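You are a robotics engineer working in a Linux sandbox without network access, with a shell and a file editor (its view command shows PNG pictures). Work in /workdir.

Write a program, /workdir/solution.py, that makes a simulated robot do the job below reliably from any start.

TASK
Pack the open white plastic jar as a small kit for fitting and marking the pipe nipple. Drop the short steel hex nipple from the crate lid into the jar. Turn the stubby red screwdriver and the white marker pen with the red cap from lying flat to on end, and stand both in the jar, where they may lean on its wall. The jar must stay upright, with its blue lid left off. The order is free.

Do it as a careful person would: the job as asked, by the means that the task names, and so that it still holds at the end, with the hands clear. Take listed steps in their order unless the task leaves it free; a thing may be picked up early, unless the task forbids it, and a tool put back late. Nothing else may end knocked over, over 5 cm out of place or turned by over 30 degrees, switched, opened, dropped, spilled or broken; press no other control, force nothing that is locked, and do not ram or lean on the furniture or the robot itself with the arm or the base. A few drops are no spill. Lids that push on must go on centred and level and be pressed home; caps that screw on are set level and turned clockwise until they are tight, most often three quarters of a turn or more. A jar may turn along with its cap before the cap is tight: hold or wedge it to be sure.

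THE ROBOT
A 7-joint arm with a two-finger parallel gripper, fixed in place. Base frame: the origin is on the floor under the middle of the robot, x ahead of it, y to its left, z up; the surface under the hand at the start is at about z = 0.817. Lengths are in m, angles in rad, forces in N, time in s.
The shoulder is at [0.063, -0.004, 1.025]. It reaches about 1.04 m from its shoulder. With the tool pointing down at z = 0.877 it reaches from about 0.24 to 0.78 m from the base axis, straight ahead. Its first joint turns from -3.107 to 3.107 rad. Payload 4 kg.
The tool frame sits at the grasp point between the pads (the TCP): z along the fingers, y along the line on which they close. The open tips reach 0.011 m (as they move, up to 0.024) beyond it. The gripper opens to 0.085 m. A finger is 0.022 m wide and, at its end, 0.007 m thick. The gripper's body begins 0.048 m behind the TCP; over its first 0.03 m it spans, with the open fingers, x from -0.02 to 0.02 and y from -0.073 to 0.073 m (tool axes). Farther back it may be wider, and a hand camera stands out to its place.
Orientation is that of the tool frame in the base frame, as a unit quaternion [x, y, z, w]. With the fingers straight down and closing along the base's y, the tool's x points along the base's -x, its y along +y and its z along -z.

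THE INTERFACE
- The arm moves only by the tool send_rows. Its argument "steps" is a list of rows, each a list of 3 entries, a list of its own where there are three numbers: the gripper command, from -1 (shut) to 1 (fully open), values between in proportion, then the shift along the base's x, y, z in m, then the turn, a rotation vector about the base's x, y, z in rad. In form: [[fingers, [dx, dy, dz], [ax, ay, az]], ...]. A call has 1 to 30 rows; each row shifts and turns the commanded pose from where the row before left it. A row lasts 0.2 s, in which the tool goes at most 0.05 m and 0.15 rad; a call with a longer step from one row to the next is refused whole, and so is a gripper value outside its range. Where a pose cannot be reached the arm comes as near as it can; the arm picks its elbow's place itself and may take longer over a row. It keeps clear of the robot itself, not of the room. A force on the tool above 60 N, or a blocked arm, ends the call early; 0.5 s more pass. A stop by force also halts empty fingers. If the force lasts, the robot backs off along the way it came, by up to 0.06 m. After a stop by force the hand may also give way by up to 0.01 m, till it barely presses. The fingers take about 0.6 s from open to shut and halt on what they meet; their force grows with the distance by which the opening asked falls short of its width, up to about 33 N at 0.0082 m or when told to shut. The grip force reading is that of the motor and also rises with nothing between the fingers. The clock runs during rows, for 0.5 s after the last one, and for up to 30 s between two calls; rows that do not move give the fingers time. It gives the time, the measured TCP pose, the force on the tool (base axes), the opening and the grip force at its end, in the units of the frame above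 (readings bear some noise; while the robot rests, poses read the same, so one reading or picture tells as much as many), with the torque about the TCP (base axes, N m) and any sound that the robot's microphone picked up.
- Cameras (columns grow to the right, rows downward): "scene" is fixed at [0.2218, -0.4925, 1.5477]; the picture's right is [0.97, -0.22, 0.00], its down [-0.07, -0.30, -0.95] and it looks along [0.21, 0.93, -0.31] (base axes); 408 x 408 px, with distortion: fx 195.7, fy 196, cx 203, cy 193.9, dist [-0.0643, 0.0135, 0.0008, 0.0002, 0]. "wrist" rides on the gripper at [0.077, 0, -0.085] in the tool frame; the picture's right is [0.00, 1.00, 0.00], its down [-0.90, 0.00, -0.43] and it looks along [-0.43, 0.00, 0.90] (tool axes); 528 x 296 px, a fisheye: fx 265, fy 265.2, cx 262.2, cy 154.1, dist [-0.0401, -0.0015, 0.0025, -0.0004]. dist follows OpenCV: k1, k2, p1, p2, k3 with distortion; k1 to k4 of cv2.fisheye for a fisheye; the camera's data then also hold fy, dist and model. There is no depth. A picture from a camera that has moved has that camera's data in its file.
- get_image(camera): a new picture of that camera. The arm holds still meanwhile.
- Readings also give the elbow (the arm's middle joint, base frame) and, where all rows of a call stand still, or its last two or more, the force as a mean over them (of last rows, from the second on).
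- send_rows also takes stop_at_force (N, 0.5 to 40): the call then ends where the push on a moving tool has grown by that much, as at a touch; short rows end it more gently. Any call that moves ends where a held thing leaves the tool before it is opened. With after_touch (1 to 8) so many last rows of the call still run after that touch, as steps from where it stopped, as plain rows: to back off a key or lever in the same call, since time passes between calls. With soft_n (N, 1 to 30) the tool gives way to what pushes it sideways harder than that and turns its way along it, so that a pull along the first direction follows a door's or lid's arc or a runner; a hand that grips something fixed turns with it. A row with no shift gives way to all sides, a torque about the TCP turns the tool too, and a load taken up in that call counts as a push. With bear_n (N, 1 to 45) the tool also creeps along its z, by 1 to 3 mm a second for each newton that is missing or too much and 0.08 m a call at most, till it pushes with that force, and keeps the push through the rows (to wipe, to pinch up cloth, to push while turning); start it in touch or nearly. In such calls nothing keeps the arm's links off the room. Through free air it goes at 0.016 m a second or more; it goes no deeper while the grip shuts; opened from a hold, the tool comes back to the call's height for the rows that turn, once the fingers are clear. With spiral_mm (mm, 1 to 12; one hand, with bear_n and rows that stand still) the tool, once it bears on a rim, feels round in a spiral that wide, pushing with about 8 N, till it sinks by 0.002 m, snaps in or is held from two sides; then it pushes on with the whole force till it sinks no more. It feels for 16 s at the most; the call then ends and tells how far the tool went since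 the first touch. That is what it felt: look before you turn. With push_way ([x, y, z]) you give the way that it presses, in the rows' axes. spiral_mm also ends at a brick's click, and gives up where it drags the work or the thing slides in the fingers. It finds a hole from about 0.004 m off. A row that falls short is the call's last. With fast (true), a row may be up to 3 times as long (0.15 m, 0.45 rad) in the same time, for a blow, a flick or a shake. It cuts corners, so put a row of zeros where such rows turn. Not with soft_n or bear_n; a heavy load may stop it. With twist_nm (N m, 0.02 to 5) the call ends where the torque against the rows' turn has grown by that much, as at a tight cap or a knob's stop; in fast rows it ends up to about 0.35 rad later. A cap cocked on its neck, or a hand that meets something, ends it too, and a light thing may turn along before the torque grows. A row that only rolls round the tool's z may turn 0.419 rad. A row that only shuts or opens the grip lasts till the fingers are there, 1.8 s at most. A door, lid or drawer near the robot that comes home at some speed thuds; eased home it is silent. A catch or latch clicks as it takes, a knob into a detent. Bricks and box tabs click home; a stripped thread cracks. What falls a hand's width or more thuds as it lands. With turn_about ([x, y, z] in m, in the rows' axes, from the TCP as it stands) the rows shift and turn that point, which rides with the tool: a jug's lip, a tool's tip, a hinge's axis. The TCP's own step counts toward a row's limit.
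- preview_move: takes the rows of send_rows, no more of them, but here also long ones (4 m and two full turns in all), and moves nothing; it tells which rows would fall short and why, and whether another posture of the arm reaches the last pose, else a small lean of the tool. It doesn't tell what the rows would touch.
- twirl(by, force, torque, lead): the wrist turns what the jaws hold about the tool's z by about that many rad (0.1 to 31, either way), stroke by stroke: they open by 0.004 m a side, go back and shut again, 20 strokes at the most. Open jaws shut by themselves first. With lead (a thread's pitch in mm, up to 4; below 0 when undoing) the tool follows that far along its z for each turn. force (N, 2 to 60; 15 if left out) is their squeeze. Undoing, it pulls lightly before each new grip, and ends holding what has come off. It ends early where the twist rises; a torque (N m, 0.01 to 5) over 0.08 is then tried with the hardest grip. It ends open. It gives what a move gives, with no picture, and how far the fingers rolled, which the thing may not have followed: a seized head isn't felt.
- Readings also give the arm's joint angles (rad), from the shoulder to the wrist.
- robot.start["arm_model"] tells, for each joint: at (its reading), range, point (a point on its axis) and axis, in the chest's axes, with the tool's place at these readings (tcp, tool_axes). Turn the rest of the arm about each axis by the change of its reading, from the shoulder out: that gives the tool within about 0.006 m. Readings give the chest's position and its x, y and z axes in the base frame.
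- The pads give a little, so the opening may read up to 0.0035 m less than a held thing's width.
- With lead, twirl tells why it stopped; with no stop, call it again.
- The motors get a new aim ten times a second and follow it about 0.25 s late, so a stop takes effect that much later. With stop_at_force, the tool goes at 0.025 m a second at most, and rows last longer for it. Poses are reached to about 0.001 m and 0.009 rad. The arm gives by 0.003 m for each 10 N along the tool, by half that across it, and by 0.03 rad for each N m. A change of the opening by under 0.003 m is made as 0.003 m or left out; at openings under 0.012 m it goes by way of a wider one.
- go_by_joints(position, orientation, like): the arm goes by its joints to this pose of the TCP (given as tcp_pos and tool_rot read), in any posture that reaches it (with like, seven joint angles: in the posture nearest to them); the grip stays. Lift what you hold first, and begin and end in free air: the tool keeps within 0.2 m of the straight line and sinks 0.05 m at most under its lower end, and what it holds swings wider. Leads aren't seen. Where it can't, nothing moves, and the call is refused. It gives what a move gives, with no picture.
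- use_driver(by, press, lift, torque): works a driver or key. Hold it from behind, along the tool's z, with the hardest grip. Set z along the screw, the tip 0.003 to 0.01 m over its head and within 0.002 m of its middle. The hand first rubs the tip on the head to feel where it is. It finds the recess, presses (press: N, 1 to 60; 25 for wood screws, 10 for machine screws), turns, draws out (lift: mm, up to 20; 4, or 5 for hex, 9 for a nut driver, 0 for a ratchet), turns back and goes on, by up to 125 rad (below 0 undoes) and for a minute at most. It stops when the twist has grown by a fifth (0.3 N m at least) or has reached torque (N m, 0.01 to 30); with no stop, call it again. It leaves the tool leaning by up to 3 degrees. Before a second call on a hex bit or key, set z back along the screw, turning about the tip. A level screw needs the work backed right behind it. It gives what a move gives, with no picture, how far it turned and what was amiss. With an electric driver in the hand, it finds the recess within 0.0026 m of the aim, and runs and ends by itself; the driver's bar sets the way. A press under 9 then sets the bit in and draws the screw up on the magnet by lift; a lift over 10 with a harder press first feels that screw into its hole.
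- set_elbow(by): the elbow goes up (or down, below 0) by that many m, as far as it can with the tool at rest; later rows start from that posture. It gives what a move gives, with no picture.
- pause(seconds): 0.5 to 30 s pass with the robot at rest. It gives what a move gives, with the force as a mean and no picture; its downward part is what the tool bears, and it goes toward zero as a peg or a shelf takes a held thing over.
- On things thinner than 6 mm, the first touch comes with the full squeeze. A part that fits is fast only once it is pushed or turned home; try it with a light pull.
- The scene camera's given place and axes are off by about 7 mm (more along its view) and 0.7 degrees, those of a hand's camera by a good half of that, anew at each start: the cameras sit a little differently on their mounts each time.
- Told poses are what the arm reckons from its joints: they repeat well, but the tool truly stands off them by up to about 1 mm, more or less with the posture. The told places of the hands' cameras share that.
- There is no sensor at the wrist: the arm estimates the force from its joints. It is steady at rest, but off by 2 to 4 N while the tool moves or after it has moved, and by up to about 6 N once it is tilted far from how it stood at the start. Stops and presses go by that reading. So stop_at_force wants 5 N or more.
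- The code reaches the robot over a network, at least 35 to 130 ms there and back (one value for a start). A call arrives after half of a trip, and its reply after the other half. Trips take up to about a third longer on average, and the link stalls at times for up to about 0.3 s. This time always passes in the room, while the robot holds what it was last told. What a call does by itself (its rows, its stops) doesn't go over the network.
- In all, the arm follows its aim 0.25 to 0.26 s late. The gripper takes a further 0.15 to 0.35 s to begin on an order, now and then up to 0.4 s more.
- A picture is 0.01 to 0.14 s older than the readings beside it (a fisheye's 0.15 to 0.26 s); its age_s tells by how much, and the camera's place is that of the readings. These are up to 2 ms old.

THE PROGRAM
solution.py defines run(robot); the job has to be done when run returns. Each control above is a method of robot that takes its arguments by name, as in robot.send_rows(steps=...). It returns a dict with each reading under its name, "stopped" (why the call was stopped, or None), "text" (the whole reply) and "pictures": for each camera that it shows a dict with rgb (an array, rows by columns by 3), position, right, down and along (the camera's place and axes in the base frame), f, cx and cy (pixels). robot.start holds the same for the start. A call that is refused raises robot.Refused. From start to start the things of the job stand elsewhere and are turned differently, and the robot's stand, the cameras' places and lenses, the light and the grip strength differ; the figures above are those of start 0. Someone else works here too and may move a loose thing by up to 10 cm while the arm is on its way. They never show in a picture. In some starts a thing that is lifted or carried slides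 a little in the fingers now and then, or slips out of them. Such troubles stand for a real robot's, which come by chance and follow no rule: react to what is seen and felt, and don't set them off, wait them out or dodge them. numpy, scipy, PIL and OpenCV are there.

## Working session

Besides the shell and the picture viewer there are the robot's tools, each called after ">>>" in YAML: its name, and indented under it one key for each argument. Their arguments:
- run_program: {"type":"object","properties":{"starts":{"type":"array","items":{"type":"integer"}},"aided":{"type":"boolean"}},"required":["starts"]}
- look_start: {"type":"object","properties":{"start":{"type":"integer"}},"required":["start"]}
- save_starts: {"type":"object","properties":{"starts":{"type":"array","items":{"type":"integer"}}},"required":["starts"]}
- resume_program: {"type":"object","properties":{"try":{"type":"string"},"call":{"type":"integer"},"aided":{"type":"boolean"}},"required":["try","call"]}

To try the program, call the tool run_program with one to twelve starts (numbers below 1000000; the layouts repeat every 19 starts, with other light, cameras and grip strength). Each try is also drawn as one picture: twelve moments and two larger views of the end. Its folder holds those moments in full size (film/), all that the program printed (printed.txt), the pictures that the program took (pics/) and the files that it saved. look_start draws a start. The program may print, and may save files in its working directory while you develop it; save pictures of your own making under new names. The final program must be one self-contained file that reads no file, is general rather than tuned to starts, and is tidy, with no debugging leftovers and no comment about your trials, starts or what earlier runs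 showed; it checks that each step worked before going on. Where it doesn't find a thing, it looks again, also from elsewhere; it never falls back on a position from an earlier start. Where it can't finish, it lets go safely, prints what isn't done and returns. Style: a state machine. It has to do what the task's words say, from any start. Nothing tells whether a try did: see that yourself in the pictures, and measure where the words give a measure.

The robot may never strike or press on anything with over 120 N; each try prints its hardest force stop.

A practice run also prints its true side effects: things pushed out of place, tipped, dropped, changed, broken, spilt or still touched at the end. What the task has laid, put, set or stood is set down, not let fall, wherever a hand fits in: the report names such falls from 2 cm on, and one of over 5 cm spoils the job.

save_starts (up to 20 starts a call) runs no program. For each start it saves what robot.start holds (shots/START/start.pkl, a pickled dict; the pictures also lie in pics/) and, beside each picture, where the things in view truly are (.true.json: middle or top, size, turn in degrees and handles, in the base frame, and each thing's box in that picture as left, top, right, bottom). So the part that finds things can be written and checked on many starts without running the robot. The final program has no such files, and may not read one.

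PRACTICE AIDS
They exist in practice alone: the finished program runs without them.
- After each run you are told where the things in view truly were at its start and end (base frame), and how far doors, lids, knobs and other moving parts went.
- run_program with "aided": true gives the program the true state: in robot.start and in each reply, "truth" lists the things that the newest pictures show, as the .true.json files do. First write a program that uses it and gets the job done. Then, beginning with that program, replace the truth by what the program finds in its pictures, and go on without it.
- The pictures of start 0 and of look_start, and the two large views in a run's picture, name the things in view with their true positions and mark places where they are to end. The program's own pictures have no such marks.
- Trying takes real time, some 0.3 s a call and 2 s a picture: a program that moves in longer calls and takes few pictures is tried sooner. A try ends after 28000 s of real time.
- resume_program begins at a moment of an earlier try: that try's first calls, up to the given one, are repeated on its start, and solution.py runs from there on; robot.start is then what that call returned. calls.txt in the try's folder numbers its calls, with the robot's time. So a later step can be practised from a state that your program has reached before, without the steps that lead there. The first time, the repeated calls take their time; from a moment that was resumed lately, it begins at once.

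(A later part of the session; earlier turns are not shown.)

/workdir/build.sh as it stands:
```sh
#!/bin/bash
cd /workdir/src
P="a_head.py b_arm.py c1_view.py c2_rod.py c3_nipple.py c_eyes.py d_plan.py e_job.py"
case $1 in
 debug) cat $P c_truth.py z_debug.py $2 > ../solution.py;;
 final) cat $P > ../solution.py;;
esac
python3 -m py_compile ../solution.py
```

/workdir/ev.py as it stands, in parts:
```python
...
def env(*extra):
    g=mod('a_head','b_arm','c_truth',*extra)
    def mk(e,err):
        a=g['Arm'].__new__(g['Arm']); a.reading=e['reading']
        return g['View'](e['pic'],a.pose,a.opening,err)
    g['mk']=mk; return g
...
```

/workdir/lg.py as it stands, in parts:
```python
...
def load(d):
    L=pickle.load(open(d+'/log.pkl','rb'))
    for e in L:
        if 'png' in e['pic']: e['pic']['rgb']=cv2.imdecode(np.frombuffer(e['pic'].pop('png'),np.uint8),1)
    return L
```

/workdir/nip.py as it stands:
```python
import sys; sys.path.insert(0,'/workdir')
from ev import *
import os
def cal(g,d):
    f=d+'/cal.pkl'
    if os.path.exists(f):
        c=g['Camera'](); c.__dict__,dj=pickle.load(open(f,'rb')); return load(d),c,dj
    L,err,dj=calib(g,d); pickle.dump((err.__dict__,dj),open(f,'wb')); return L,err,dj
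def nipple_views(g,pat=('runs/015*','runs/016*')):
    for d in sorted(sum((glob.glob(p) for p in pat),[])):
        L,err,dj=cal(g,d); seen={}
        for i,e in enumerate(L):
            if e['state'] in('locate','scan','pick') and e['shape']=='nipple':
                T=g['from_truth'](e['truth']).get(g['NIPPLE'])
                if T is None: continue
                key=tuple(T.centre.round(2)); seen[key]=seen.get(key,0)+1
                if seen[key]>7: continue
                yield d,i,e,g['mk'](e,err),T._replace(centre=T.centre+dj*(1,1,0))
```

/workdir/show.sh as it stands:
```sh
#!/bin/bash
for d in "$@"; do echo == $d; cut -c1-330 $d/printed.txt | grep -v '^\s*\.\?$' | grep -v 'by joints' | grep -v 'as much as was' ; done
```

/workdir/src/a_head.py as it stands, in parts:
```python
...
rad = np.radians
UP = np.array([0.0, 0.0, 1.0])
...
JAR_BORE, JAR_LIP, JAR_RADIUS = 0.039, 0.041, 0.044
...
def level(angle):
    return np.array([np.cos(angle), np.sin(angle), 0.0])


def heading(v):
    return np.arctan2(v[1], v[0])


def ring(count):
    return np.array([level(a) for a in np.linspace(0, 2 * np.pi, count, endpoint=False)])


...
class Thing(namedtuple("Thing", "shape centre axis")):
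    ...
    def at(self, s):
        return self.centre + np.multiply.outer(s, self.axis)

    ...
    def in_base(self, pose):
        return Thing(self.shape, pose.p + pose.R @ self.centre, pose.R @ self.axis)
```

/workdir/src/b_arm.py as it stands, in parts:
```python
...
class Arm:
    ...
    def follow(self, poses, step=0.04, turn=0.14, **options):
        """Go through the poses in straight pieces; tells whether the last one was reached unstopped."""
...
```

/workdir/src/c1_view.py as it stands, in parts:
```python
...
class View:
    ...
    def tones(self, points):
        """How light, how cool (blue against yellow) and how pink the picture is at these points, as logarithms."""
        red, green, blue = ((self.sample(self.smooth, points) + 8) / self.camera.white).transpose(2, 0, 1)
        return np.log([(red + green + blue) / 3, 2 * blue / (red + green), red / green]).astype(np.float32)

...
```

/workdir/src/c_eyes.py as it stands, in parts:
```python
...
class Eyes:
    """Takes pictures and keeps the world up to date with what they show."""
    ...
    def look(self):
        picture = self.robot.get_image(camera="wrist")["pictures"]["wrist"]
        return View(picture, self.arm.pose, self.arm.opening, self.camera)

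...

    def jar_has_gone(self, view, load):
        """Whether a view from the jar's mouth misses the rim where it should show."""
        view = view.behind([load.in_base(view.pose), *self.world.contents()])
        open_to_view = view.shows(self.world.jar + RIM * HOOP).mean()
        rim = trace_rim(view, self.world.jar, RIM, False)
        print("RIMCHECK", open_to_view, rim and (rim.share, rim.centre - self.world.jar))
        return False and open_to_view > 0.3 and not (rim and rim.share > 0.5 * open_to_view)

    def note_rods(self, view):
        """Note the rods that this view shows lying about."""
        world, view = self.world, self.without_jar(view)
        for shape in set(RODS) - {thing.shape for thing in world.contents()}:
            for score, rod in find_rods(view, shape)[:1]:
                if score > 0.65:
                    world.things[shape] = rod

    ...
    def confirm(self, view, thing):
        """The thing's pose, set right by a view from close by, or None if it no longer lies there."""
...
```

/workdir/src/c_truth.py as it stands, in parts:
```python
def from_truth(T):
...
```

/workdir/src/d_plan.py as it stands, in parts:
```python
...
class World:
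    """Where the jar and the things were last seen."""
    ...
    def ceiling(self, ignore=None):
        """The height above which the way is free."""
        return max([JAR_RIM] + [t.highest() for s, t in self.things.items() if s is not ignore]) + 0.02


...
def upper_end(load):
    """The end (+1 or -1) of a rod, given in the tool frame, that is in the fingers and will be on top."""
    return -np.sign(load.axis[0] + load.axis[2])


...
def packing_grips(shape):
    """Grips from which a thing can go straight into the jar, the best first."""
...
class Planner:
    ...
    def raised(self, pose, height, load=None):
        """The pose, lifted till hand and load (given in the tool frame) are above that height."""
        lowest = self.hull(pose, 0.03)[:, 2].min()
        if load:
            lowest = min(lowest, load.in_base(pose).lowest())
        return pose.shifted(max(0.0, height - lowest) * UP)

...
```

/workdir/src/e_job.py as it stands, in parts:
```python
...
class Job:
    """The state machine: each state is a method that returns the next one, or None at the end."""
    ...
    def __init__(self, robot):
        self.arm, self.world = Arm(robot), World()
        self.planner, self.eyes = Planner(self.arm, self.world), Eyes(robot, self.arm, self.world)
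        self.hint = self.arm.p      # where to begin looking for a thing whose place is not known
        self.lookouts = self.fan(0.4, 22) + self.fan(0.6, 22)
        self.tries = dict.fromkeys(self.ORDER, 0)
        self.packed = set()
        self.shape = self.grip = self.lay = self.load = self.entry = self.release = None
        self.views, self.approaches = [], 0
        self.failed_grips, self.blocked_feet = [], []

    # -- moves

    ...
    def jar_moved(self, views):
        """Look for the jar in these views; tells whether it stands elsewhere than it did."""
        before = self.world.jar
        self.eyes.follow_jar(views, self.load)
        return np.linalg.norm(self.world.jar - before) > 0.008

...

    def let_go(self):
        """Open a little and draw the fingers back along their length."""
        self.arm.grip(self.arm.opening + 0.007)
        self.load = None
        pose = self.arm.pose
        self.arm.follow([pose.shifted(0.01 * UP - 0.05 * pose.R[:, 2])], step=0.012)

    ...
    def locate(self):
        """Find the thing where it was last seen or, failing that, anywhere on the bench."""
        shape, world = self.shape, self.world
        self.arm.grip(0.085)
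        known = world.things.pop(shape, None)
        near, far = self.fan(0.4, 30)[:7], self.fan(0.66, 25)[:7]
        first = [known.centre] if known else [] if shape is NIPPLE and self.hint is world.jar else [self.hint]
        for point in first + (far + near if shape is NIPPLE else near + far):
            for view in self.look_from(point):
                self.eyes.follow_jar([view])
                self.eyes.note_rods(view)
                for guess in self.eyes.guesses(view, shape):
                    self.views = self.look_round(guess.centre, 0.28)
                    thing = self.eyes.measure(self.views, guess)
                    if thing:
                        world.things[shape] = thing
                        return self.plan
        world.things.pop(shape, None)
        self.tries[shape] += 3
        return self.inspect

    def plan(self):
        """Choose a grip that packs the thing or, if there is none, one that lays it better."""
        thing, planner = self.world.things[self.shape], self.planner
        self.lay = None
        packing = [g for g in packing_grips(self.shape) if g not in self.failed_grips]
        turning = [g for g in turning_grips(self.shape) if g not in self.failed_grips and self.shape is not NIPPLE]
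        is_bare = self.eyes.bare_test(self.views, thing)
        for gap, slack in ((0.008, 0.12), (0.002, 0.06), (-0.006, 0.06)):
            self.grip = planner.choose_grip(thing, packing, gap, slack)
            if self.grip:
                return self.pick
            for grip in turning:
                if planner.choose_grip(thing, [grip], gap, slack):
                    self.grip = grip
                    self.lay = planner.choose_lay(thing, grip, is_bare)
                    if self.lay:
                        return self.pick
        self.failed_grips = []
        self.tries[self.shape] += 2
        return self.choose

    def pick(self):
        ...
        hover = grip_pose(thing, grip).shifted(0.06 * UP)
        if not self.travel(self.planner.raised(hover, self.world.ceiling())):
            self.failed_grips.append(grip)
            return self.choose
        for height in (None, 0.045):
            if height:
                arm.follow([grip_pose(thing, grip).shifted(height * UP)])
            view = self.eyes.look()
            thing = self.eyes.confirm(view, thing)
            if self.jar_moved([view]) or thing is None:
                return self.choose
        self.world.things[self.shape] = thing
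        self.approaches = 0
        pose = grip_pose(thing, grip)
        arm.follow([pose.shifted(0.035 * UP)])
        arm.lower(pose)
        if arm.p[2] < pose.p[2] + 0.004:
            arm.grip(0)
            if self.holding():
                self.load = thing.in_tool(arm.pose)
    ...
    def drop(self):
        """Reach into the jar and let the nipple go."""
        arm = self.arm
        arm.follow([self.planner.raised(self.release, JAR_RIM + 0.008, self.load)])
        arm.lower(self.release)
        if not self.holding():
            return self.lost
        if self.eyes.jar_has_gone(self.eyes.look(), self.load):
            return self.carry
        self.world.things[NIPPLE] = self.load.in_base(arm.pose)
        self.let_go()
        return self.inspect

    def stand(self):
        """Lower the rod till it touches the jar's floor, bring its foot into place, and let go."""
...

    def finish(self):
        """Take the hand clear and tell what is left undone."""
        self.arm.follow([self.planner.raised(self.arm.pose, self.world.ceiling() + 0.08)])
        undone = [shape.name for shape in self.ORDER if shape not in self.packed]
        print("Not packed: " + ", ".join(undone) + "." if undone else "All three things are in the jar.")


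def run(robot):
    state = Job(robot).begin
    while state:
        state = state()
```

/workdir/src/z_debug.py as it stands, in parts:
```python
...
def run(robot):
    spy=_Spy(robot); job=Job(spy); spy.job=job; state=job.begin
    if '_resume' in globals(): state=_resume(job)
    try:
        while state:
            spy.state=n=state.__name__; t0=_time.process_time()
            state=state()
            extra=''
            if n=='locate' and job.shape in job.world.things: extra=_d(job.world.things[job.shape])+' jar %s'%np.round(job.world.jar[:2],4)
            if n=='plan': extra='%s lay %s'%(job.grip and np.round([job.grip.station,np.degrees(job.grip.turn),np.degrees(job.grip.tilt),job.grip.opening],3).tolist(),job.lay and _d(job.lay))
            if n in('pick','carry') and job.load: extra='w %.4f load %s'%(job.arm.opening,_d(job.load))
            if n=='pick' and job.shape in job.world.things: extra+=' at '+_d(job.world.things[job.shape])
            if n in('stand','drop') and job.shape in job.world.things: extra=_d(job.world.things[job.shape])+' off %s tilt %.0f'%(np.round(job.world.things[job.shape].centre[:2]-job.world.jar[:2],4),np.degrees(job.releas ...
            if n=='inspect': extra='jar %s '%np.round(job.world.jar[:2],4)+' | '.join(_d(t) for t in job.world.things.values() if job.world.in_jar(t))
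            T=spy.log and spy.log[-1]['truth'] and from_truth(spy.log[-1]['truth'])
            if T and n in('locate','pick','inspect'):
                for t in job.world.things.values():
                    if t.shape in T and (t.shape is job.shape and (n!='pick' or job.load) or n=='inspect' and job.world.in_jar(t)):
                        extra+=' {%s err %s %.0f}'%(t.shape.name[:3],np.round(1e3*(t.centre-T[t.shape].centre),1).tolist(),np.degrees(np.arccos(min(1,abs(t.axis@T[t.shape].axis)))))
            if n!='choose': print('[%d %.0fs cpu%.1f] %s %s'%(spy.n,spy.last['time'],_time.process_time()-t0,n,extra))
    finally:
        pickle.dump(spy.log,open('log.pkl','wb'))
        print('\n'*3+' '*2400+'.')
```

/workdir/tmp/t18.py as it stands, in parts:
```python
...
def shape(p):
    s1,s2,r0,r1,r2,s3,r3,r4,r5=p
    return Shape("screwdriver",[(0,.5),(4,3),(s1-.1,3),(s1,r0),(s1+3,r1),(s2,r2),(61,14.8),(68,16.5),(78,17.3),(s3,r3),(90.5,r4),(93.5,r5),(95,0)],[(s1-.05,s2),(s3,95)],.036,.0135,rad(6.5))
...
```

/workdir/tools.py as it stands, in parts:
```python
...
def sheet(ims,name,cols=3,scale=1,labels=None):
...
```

```bash
cd /workdir; ./show.sh runs/017_start10 runs/017_start12 runs/017_start14 runs/017_start15
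```

```text
== runs/017_start10
[1 8s cpu0.0] begin 
[5 11s cpu0.4] survey 
[16 31s cpu0.8] calibrate 
[28 50s cpu4.0] locate nip c=[0.7342, 0.2301, 0.8105] hd=0 pitch=0 jar [0.3171 0.324 ] {nip err [2.2, -0.9, 0.5] 2}
[28 50s cpu0.0] plan [0.0, 180.0, -15.0, 0.034] lay None
[37 61s cpu0.2] pick w 0.0240 load nip c=[-0.0003, 0.0, 0.0179] hd=0 pitch=15 at nip c=[0.7342, 0.2301, 0.8105] hd=0 pitch=0 {nip err [2.2, -0.9, 0.5] 2}
[41 69s cpu0.3] carry w 0.0240 load nip c=[-0.0003, 0.0, 0.0179] hd=0 pitch=15
RIMCHECK 0.15 (np.float64(0.1111111111111111), array([-0.0002833 , -0.00019186,  0.        ]))
[46 76s cpu0.1] drop nip c=[0.3224, 0.3261, 0.8748] hd=22 pitch=-15 off [0.0055 0.0022] tilt 0 yaw 202 entry 0 0
[54 85s cpu0.5] inspect jar [0.3143 0.3227] nip c=[0.2983, 0.3117, 0.8315] hd=23 pitch=0 {nip err [0.3, -2.3, 0.5] 3}
[63 94s cpu1.2] locate scr c=[0.4696, 0.2776, 0.8305] hd=96 pitch=6 jar [0.3143 0.3227] {scr err [-0.4, -2.4, -0.3] 0}
[63 94s cpu0.1] plan [0.02, 0.0, 0.0, 0.053] lay scr c=[0.4732, 0.2782, 0.8305] hd=106 pitch=6
[72 109s cpu0.3] pick w 0.0355 load scr c=[0.0195, 0.0, 0.0117] hd=-180 pitch=-6 at scr c=[0.4699, 0.2798, 0.8305] hd=96 pitch=6 {scr err [-0.1, -0.2, -0.3] 0}
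[73 110s cpu0.0] turn 
[77 116s cpu0.0] set_down 
[87 130s cpu1.2] locate scr c=[0.4732, 0.2763, 0.8305] hd=105 pitch=6 jar [0.3139 0.3241] {scr err [-0.8, -2.7, -0.3] 1}
[87 130s cpu0.0] plan [0.028, 0.0, -52.0, 0.056] lay None
[96 144s cpu0.4] pick w 0.0355 load scr c=[0.0147, -0.0, 0.0365] hd=180 pitch=-58 at scr c=[0.4737, 0.2766, 0.8305] hd=105 pitch=6 {scr err [-0.3, -2.4, -0.3] 1}
[100 151s cpu1.2] carry w 0.0355 load scr c=[0.0137, 0.0005, 0.0334] hd=180 pitch=-59
RIMCHECK 0.6 (np.float64(0.4861111111111111), array([-0.00164767, -0.00040751,  0.        ]))
[108 167s cpu0.1] stand scr c=[0.3103, 0.3219, 0.8712] hd=-168 pitch=85 off [-0.0037 -0.0009] tilt 26 yaw 190 entry 19 -7
[116 176s cpu1.5] inspect jar [0.3104 0.3199] nip c=[0.2944, 0.3089, 0.8315] hd=23 pitch=0 | scr c=[0.3069, 0.3202, 0.8704] hd=177 pitch=85 {nip err [1.4, -2.1, 0.5] 5} {scr err [-3.3, -3.6, 1.9] 5}
[125 186s cpu1.0] locate mar c=[0.4545, 0.4172, 0.826] hd=-180 pitch=0 jar [0.3104 0.3199] {mar err [-1.0, -2.7, 0.1] 1}
[125 186s cpu0.1] plan [0.0, 0.0, 0.0, 0.037] lay mar c=[0.4545, 0.4172, 0.826] hd=137 pitch=0
[134 198s cpu0.3] pick w 0.0173 load mar c=[0.0002, -0.0, 0.0169] hd=180 pitch=-0 at mar c=[0.4537, 0.4172, 0.826] hd=-180 pitch=0 {mar err [-1.8, -2.7, 0.1] 1}
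[135 201s cpu0.0] turn 
[139 207s cpu0.0] set_down 
[148 218s cpu0.5] locate mar c=[0.4554, 0.4146, 0.826] hd=137 pitch=0 jar [0.3104 0.3199] {mar err [-0.5, -2.1, 0.1] 1}
[148 218s cpu0.1] plan [-0.04, 180.0, -40.0, 0.038] lay None
[157 231s cpu0.2] pick w 0.0176 load mar c=[0.03, 0.0, 0.0494] hd=0 pitch=40 at mar c=[0.4558, 0.4141, 0.826] hd=137 pitch=0 {mar err [-0.1, -2.7, 0.1] 1}
[161 238s cpu1.3] carry w 0.0176 load mar c=[0.0298, 0.0, 0.0524] hd=1 pitch=42
RIMCHECK 0.75 (np.float64(0.4166666666666667), array([ 0.0037398, -0.0023856,  0.       ]))
[167 250s cpu0.1] stand mar c=[0.3348, 0.312, 0.8881] hd=48 pitch=-90 off [ 0.0238 -0.0081] tilt 48 yaw 330 entry 48 -0
[175 261s cpu4.8] inspect jar [0.3103 0.32  ] nip c=[0.2943, 0.309, 0.8315] hd=23 pitch=0 | scr c=[0.3018, 0.3262, 0.8691] hd=147 pitch=77 | mar c=[0.3326, 0.3138, 0.8901] hd=-39 pitch=-88 {nip err [1.3, -3.0, 0.5] 6} {scr err [-3.6, -4.1, 0.8] 7} {mar err [5.8, -5.0, -3.9] 88}
All three things are in the jar.
[176 267s cpu0.0] finish 
== runs/017_start12
[1 6s cpu0.0] begin 
[3 8s cpu0.4] survey 
[7 12s cpu0.5] survey 
[18 37s cpu0.8] calibrate 
[28 53s cpu2.2] locate nip c=[0.6333, 0.2301, 0.8105] hd=0 pitch=0 jar [0.3196 0.2302] {nip err [1.3, -0.9, 0.5] 2}
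[28 53s cpu0.0] plan [0.0, 0.0, 0.0, 0.034] lay None
[37 69s cpu0.3] pick w 0.0239 load nip c=[0.0001, 0.0, 0.0161] hd=-180 pitch=0 at nip c=[0.6333, 0.2301, 0.8105] hd=0 pitch=0 {nip err [1.3, -0.9, 0.5] 2}
[41 75s cpu0.3] carry w 0.0208 load nip c=[0.0001, 0.0, 0.0161] hd=-180 pitch=0
RIMCHECK 0.2 (np.float64(0.18055555555555555), array([ 0.00016141, -0.00017067,  0.        ]))
[46 82s cpu0.1] drop nip c=[0.3143, 0.2329, 0.8772] hd=-19 pitch=-0 off [-0.0057  0.0025] tilt 0 yaw 341 entry 0 0
[55 96s cpu0.4] inspect jar [0.3183 0.2381] nip c=[0.3253, 0.2591, 0.8315] hd=158 pitch=0 {nip err [0.3, -1.9, 0.5] 2}
[64 105s cpu0.8] locate scr c=[0.416, 0.025, 0.8305] hd=147 pitch=6 jar [0.3182 0.2382] {scr err [-0.0, -2.0, -0.3] 1}
[64 105s cpu0.1] plan [0.02, 0.0, 0.0, 0.053] lay scr c=[0.4013, 0.0159, 0.8305] hd=96 pitch=6
[73 117s cpu0.3] pick w 0.0356 load scr c=[0.0199, 0.0, 0.0118] hd=-180 pitch=-6 at scr c=[0.4151, 0.0255, 0.8305] hd=146 pitch=6 {scr err [-0.9, -1.5, -0.3] 2}
[74 120s cpu0.0] turn 
[78 126s cpu0.0] set_down 
[88 140s cpu0.8] locate scr c=[0.4018, 0.0142, 0.8305] hd=97 pitch=6 jar [0.3182 0.2382] {scr err [-0.2, -1.8, -0.3] 1}
[88 140s cpu0.0] plan [0.028, 0.0, -52.0, 0.056] lay None
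[97 154s cpu0.4] pick w 0.0356 load scr c=[0.0146, -0.0, 0.0358] hd=179 pitch=-59 at scr c=[0.402, 0.0137, 0.8305] hd=97 pitch=6 {scr err [-0.0, -2.3, -0.3] 1}
[101 161s cpu1.2] carry w 0.0348 load scr c=[0.0136, 0.0001, 0.0338] hd=179 pitch=-58
RIMCHECK 0.3 (np.float64(0.19444444444444445), array([ 0.00118079, -0.00118653,  0.        ]))
[107 172s cpu0.1] stand scr c=[0.3141, 0.2414, 0.8688] hd=134 pitch=85 off [-0.0035  0.003 ] tilt 26 yaw 130 entry 26 -0
[116 189s cpu1.2] inspect jar [0.3166 0.2381] nip c=[0.3256, 0.2601, 0.8315] hd=150 pitch=0 | scr c=[0.3086, 0.2464, 0.8692] hd=133 pitch=76 {nip err [1.6, -1.9, 0.5] 4} {scr err [-0.1, -1.2, 1.0] 1}
[125 199s cpu0.8] locate mar c=[0.3546, 0.4173, 0.826] hd=-180 pitch=0 jar [0.3166 0.2381] {mar err [-0.9, -2.6, 0.1] 1}
[125 199s cpu0.1] plan [0.04, 0.0, -40.0, 0.038] lay None
[134 213s cpu0.2] pick w 0.0200 load mar c=[0.0304, 0.0, 0.049] hd=-180 pitch=-40 at mar c=[0.3553, 0.4178, 0.826] hd=-179 pitch=0 {mar err [-0.2, -2.1, 0.1] 1}
[138 220s cpu0.8] carry w 0.0200 load mar c=[0.0302, 0.0006, 0.0503] hd=-179 pitch=-39
RIMCHECK 0.7 (np.float64(0.4166666666666667), array([-0.00137024,  0.00271707,  0.        ]))
[144 231s cpu0.1] stand mar c=[0.3272, 0.2264, 0.8873] hd=47 pitch=89 off [ 0.0104 -0.0119] tilt 51 yaw 120 entry 51 -0
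[152 243s cpu3.8] inspect jar [0.3169 0.2378] nip c=[0.3259, 0.2598, 0.8315] hd=150 pitch=0 | scr c=[0.3088, 0.2462, 0.8695] hd=133 pitch=76 | mar c=[0.3271, 0.2247, 0.8906] hd=-64 pitch=89 {nip err [1.9, -1.2, 0.5] 4} {scr err [0.1, -1.3, 1.3] 1} {mar err [-0.8, -1.3, 3.1] 1}
All three things are in the jar.
[153 248s cpu0.0] finish 
== runs/017_start14
[1 8s cpu0.0] begin 
[6 14s cpu0.4] survey 
[17 34s cpu0.7] calibrate 
[29 53s cpu3.6] locate nip c=[0.6821, 0.2821, 0.8105] hd=-1 pitch=0 jar [0.2724 0.3454] {nip err [0.1, 0.1, 0.5] 1}
[29 53s cpu0.0] plan [0.0, 0.0, 0.0, 0.034] lay None
[39 71s cpu0.3] pick w 0.0239 load nip c=[-0.0001, 0.0, 0.0149] hd=-180 pitch=0 at nip c=[0.6821, 0.2821, 0.8105] hd=-1 pitch=0 {nip err [0.1, 0.1, 0.5] 1}
[43 78s cpu0.3] carry w 0.0239 load nip c=[-0.0001, 0.0, 0.0149] hd=-180 pitch=0
RIMCHECK 0.2 (np.float64(0.1527777777777778), array([-0.00011461, -0.00037248,  0.        ]))
[48 84s cpu0.1] drop nip c=[0.2674, 0.3464, 0.8782] hd=-3 pitch=-0 off [-0.0055  0.0007] tilt 0 yaw 358 entry 0 0
[56 96s cpu0.4] inspect jar [0.2699 0.3402] nip c=[0.2629, 0.3172, 0.8315] hd=165 pitch=0 {nip err [-3.1, 0.2, 0.5] 3}
[65 105s cpu0.9] locate scr c=[0.4699, 0.3221, 0.8305] hd=109 pitch=6 jar [0.2699 0.3402] {scr err [-2.1, -0.9, -0.3] 1}
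[65 105s cpu0.1] plan [0.028, 0.0, -52.0, 0.056] lay None
[74 118s cpu0.4] pick w 0.0356 load scr c=[0.0141, 0.0, 0.0364] hd=-180 pitch=-58 at scr c=[0.4704, 0.3225, 0.8305] hd=109 pitch=6 {scr err [-1.6, -0.5, -0.3] 1}
[78 124s cpu1.0] carry w 0.0356 load scr c=[0.0141, 0.0005, 0.0356] hd=-180 pitch=-59
RIMCHECK 0.4 (np.float64(0.20833333333333334), array([-1.43185383e-04,  5.65653063e-05,  0.00000000e+00]))
[84 135s cpu0.1] stand scr c=[0.2672, 0.3426, 0.87] hd=129 pitch=84 off [-0.0027  0.0015] tilt 26 yaw 130 entry 26 -0
[93 148s cpu2.4] inspect jar [0.2678 0.3401] nip c=[0.2628, 0.3171, 0.8315] hd=165 pitch=0 | scr c=[0.2595, 0.3474, 0.8687] hd=132 pitch=75 {nip err [-2.2, 1.1, 0.5] 2} {scr err [-2.0, -1.1, 0.4] 3}
[102 160s cpu0.9] locate mar c=[0.4029, 0.4685, 0.826] hd=-180 pitch=0 jar [0.2678 0.3401] {mar err [-2.6, -1.4, 0.1] 1}
[102 160s cpu0.1] plan [0.04, 0.0, -40.0, 0.038] lay None
[111 172s cpu0.4] pick w 0.0203 load mar c=[0.0314, -0.0, 0.0497] hd=180 pitch=-40 at mar c=[0.4041, 0.4689, 0.826] hd=-179 pitch=0 {mar err [-1.4, -1.0, 0.1] 1}
[115 179s cpu1.3] carry w 0.0203 load mar c=[0.031, 0.0008, 0.0528] hd=-179 pitch=-41
RIMCHECK 0.7 (np.float64(0.5416666666666666), array([-0.00224198,  0.0025816 ,  0.        ]))
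[121 190s cpu0.1] stand mar c=[0.2847, 0.3361, 0.8877] hd=41 pitch=89 off [ 0.0167 -0.0048] tilt 49 yaw 130 entry 49 -0
[129 202s cpu2.5] inspect jar [0.2675 0.3398] nip c=[0.2625, 0.3158, 0.8315] hd=165 pitch=0 | scr c=[0.2593, 0.3472, 0.8689] hd=132 pitch=75 | mar c=[0.284, 0.3338, 0.8898] hd=-75 pitch=89 {nip err [-2.5, -0.2, 0.5] 2} {scr err [-2.2, -1.2, 0.7] 3} {mar err [-2.9, -0.1, 2.3] 1}
All three things are in the jar.
[130 206s cpu0.0] finish 
== runs/017_start15
[1 8s cpu0.0] begin 
[5 12s cpu0.5] survey 
[16 32s cpu0.9] calibrate 
[28 52s cpu3.7] locate nip c=[0.6833, 0.2317, 0.8105] hd=0 pitch=0 jar [0.2981 0.3024] {nip err [1.3, 0.7, 0.5] 2}
[28 52s cpu0.0] plan [0.0, 0.0, 0.0, 0.034] lay None
[37 67s cpu0.3] pick w 0.0240 load nip c=[0.0006, -0.0, 0.0148] hd=-180 pitch=0 at nip c=[0.6833, 0.2317, 0.8105] hd=0 pitch=0 {nip err [1.3, 0.7, 0.5] 2}
[41 74s cpu0.2] carry w 0.0240 load nip c=[0.0006, -0.0, 0.0148] hd=-180 pitch=0
RIMCHECK 0.15 None
[46 81s cpu0.1] drop nip c=[0.2918, 0.3036, 0.8778] hd=-10 pitch=-0 off [-0.0065  0.0007] tilt 0 yaw 351 entry 0 0
[61 100s cpu0.5] inspect jar [0.2916 0.2972] nip c=[0.2896, 0.2772, 0.8315] hd=142 pitch=0 {nip err [-2.4, 0.2, 0.5] 0}
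[71 113s cpu0.9] locate scr c=[0.4646, -0.0092, 0.8305] hd=-122 pitch=6 jar [0.2916 0.2972] {scr err [-1.4, -0.2, -0.3] 1}
[71 113s cpu0.1] plan [0.028, 0.0, -52.0, 0.056] lay None
[80 126s cpu0.3] pick w 0.0355 load scr c=[0.015, 0.0, 0.0368] hd=-180 pitch=-58 at scr c=[0.4645, -0.0089, 0.8305] hd=-121 pitch=6 {scr err [-1.5, 0.1, -0.3] 0}
[84 134s cpu1.0] carry w 0.0355 load scr c=[0.0164, -0.0005, 0.0377] hd=-180 pitch=-58
RIMCHECK 0.4 (np.float64(0.4027777777777778), array([ 0.00136855, -0.00136369,  0.        ]))
[92 148s cpu0.1] stand scr c=[0.2945, 0.2931, 0.8686] hd=-51 pitch=85 off [ 0.0023 -0.0039] tilt 27 yaw 310 entry 26 1
[100 158s cpu1.9] inspect jar [0.2912 0.2945] nip c=[0.2892, 0.2745, 0.8315] hd=142 pitch=0 | scr c=[0.2978, 0.2853, 0.8696] hd=-51 pitch=77 {nip err [-2.8, -0.5, 0.5] 0} {scr err [-1.4, -1.2, 1.3] 2}
[109 169s cpu1.0] locate mar c=[0.4031, 0.4193, 0.826] hd=-180 pitch=0 jar [0.2912 0.2945] {mar err [-2.4, -0.6, 0.1] 1}
[109 169s cpu0.1] plan [0.04, 0.0, -40.0, 0.038] lay None
[118 183s cpu0.5] pick w 0.0198 load mar c=[0.03, -0.0, 0.0496] hd=180 pitch=-40 at mar c=[0.4035, 0.4187, 0.826] hd=-180 pitch=0 {mar err [-2.0, -1.2, 0.1] 1}
[122 190s cpu1.1] carry w 0.0198 load mar c=[0.0298, 0.001, 0.0532] hd=-179 pitch=-42
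RIMCHECK 0.7 (np.float64(0.6388888888888888), array([-0.00104168,  0.00160898,  0.        ]))
[128 201s cpu0.1] stand mar c=[0.2822, 0.3086, 0.8874] hd=34 pitch=90 off [-0.0087  0.0138] tilt 48 yaw 130 entry 48 -0
[136 213s cpu2.3] inspect jar [0.291  0.2949] nip c=[0.288, 0.2749, 0.8315] hd=142 pitch=0 | scr c=[0.2979, 0.2855, 0.8693] hd=-53 pitch=77 | mar c=[0.2833, 0.3065, 0.8902] hd=-53 pitch=88 {nip err [-4.0, -0.1, 0.5] 0} {scr err [-1.3, -1.1, 1.0] 2} {mar err [-3.5, 0.5, 2.7] 4}
All three things are in the jar.
[137 217s cpu0.0] finish 
```

View /workdir/runs/017_start10/film.png

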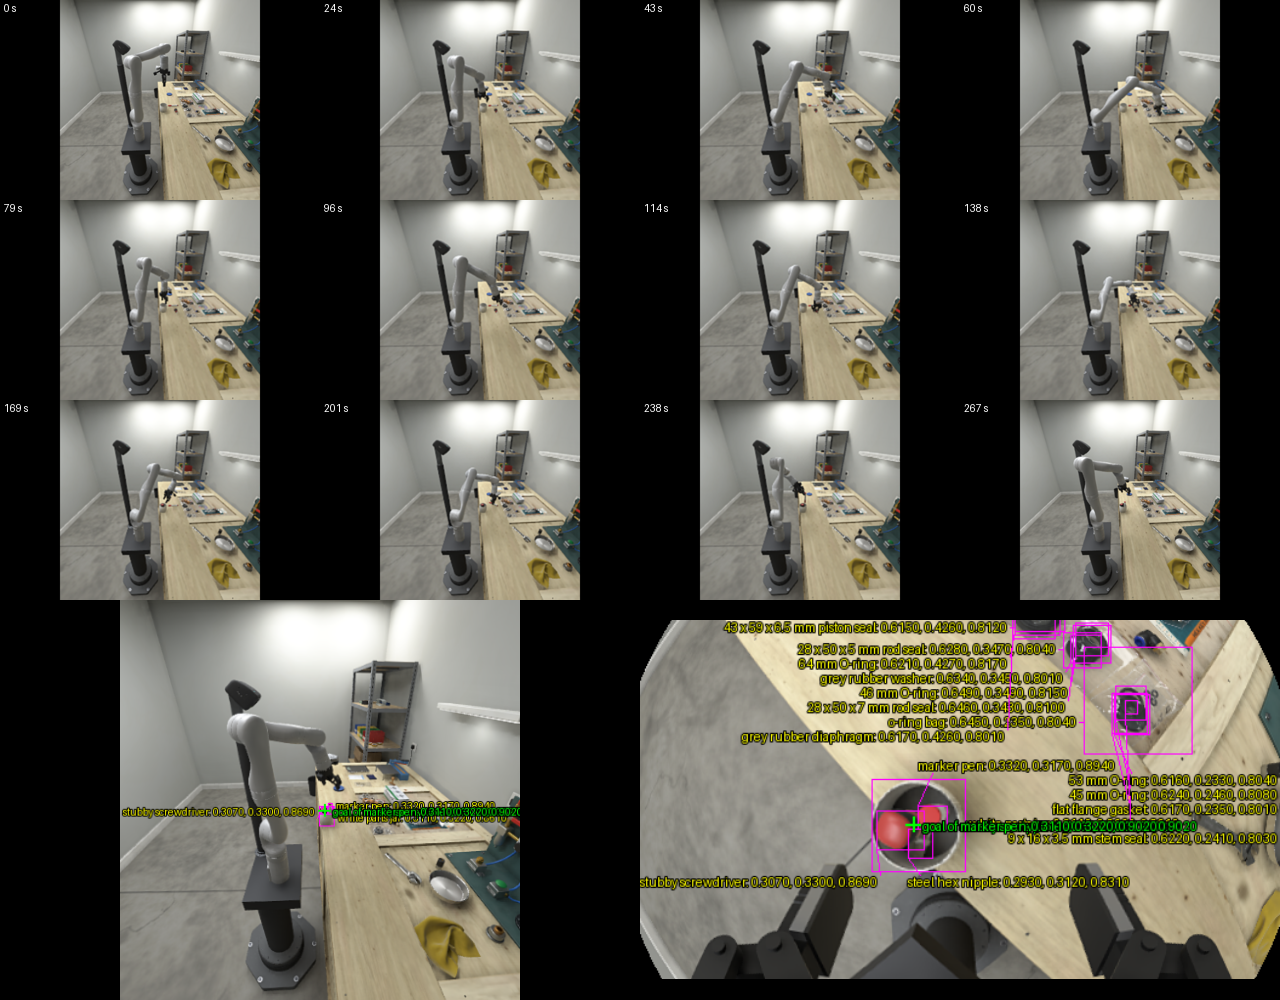

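```bash
cd /workdir && cat > tmp/u1.py <<'E'
from nip import *
ims=[];lab=[]
for d in sorted(glob.glob('runs/017*')):
    L=load(d)
    for i,e in enumerate(L):
        if e['state'] in('drop','stand') or e['state']=='carry' and e['shape']=='nipple' and L[i+1]['state']=='carry': ims.append(e['pic']['rgb']); lab.append('%d %s'%(i,e['state']))
sheet(ims,'tmp/s.png',4,scale=.9,labels=lab)
E
python3 tmp/u1.py
```

```text
(no output)
```

View /workdir/tmp/s.png

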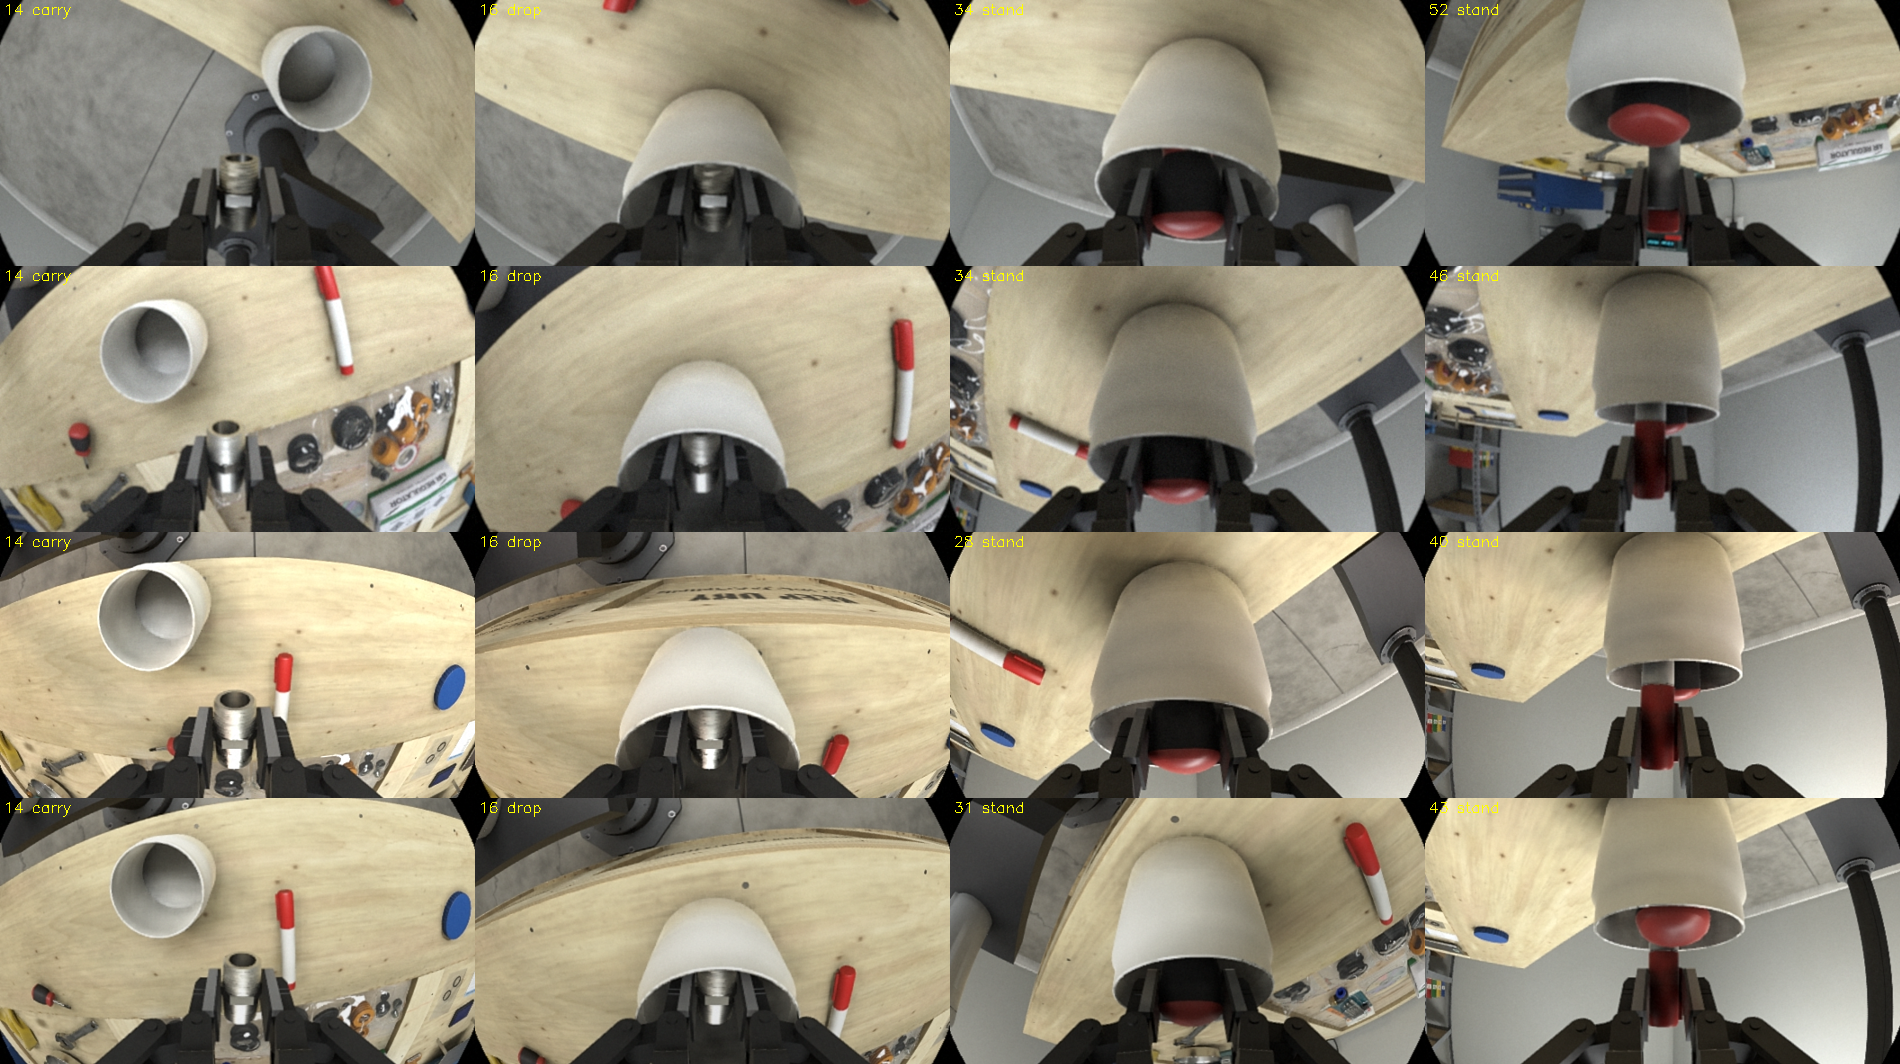

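```bash
cd /workdir && python3 - <<'E'
p='/workdir/src/c_eyes.py'; s=open(p).read()
a=s.index("    def jar_has_gone"); b=s.index("    def note_rods")
s=s[:a]+'''    def sees_mouth(self, view):
        """Whether a view from just over the jar shows its lit wall meeting its shaded mouth where it should."""
        jar = self.world.jar
        ways = np.array([level(heading(view.origin - jar) + angle) for angle in rad(np.arange(-50, 51, 5))])
        wall, mouth = view.tones(jar + np.array([JAR_RADIUS * ways - 0.007 * UP, 0.032 * ways + 0.003 * UP]))[0]
        return np.percentile(wall - mouth, 35)

'''+s[b:]
open(p,'w').write(s)
E
cat > tmp/u4.py <<'E'
from nip import *
g=env('c1_view','c2_rod','c3_nipple','c_eyes','d_plan'); globals().update({k:v for k,v in g.items() if k[0]!='_'})
for d in sorted(glob.glob('runs/017*')):
    L,c,dj=cal(g,d); w=World(); ey=Eyes(None,None,w)
    for i,e in enumerate(L):
        if e['state'] in('drop','stand'):
            v=mk(e,c); j=from_truth(L[i-2]['truth'])['jar']+dj; out=[]
            for r in (0,.003,.02,.04,.08):
                a=[]
                for way in ring(8): w.jar=j+r*way; a.append(ey.sees_mouth(v))
                out.append('%.2f..%.2f'%(min(a),max(a)))
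            print(d,e['shape'],out)
E
python3 tmp/u4.py
```

```text
runs/017_start10 nipple ['1.05..1.05', '0.85..1.31', '-0.28..0.26', '-0.13..0.00', '-0.16..0.05']
runs/017_start10 screwdriver ['1.59..1.59', '1.33..1.58', '-0.07..0.77', '-0.82..0.44', '-0.42..0.08']
runs/017_start10 marker ['1.56..1.56', '1.51..1.58', '-0.28..0.60', '-3.08..-0.07', '-3.08..0.21']
runs/017_start12 nipple ['1.10..1.10', '0.96..1.21', '-0.25..0.36', '-0.05..0.11', '-0.01..1.38']
runs/017_start12 screwdriver ['1.55..1.55', '1.16..1.60', '-0.04..1.00', '-0.80..0.35', '-3.13..0.06']
runs/017_start12 marker ['0.63..0.63', '0.59..0.71', '0.03..0.51', '-0.05..0.22', '-0.98..-0.04']
runs/017_start14 nipple ['1.26..1.26', '1.03..1.48', '-0.27..0.27', '-0.37..0.66', '-0.39..1.31']
runs/017_start14 screwdriver ['1.62..1.62', '1.04..1.62', '-0.14..1.19', '-0.82..0.04', '-2.58..0.00']
runs/017_start14 marker ['0.57..0.57', '0.49..0.61', '0.01..0.50', '-0.17..0.30', '-2.96..-0.05']
runs/017_start15 nipple ['1.21..1.21', '0.95..1.14', '-0.25..0.48', '-0.10..0.18', '-0.15..1.58']
runs/017_start15 screwdriver ['1.71..1.71', '1.35..1.78', '-0.16..1.13', '-0.55..0.15', '-2.11..0.00']
runs/017_start15 marker ['0.71..0.71', '0.66..0.71', '-0.00..0.47', '-0.32..0.02', '-2.39..0.00']
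```

```bash
cd /workdir && python3 - <<'E'
p='/workdir/src/c_eyes.py'; s=open(p).read()
s=s.replace("return np.percentile(wall - mouth, 35)","return np.percentile(wall - mouth, 35) > 0.3")
open(p,'w').write(s)
p='/workdir/src/e_job.py'; s=open(p).read()
s=s.replace('''        if self.eyes.jar_has_gone(self.eyes.look(), self.load):
            return self.carry
''','''        if not self.in_mouth():
            return self.carry
''')
s=s.replace('''        if self.eyes.jar_has_gone(self.eyes.look(), self.load):
            arm.follow(above[::-1], step=0.02)
            return self.carry
        if short[2] > 0.008:
            foot = self.load.in_base(entry).at(-upper_end(self.load) * self.shape.half)
            self.blocked_feet.append(foot[:2] - self.world.jar[:2])
''','''        blocked = short[2] > 0.008
        if blocked:
            self.blocked_feet.append((self.load.in_base(entry).foot() - self.world.jar)[:2])
        if blocked or not self.in_mouth():
''')
s=s.replace('''    def let_go(self):''','''    def in_mouth(self):
        """Whether the jar is still under the hand.  After two more looks at it from above, it is taken to be."""
        return self.approaches > 2 or self.eyes.sees_mouth(self.eyes.look())

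    def let_go(self):''')
s=s.replace('''        packing = [g for g in packing_grips(self.shape) if g not in self.failed_grips]
''','''        packing = sorted((g for g in packing_grips(self.shape) if g not in self.failed_grips),
                         key=lambda g: sum(g.width == failed.width for failed in self.failed_grips))
''')
s=s.replace('''                    if thing:
                        world.things[shape] = thing
''','''                    if thing:
                        self.lies_still = known and np.linalg.norm(thing.centre - known.centre) < 0.005 and self.missed
                        world.things[shape], self.missed = thing, False
''')
s=s.replace('''            thing = self.eyes.confirm(view, thing)
            if self.jar_moved([view]) or thing is None:
                return self.choose
''','''            seen = self.eyes.confirm(view, thing)
            self.missed = not (seen or self.lies_still)
            if self.jar_moved([view]) or self.missed:
                return self.choose
            thing = seen or thing
''')
s=s.replace('''        self.views, self.approaches = [], 0
''','''        self.views, self.approaches = [], 0
        self.missed = False         # the look from the hovering hand did not find the thing
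        self.lies_still = False     # and yet it was found in the same place again
''')
a=s.index("    def finish(self")
s=s[:a]+'''    def finish(self):
        """Take the hand clear."""
        self.arm.follow([self.planner.raised(self.arm.pose, self.world.ceiling() + 0.08)])

    def report(self):
        undone = [shape.name for shape in self.ORDER if shape not in self.packed]
        print("Not packed: " + ", ".join(undone) + "." if undone else "All three things are in the jar.")


def run(robot):
    job = Job(robot)
    state, refusals = job.begin, 0
    while state and refusals < 4:
        try:
            state = state()
        except robot.Refused as refusal:
            print(f"The robot refused a call: {refusal}")
            state, refusals = job.put_back if job.load else job.finish, refusals + 1
    job.report()
'''
open(p,'w').write(s)
p='/workdir/src/z_debug.py'; s=open(p).read()
s=s.replace("    finally:\n","    finally:\n        job.report()\n")
open(p,'w').write(s)
E
./build.sh debug
```

```text
(no output)
```

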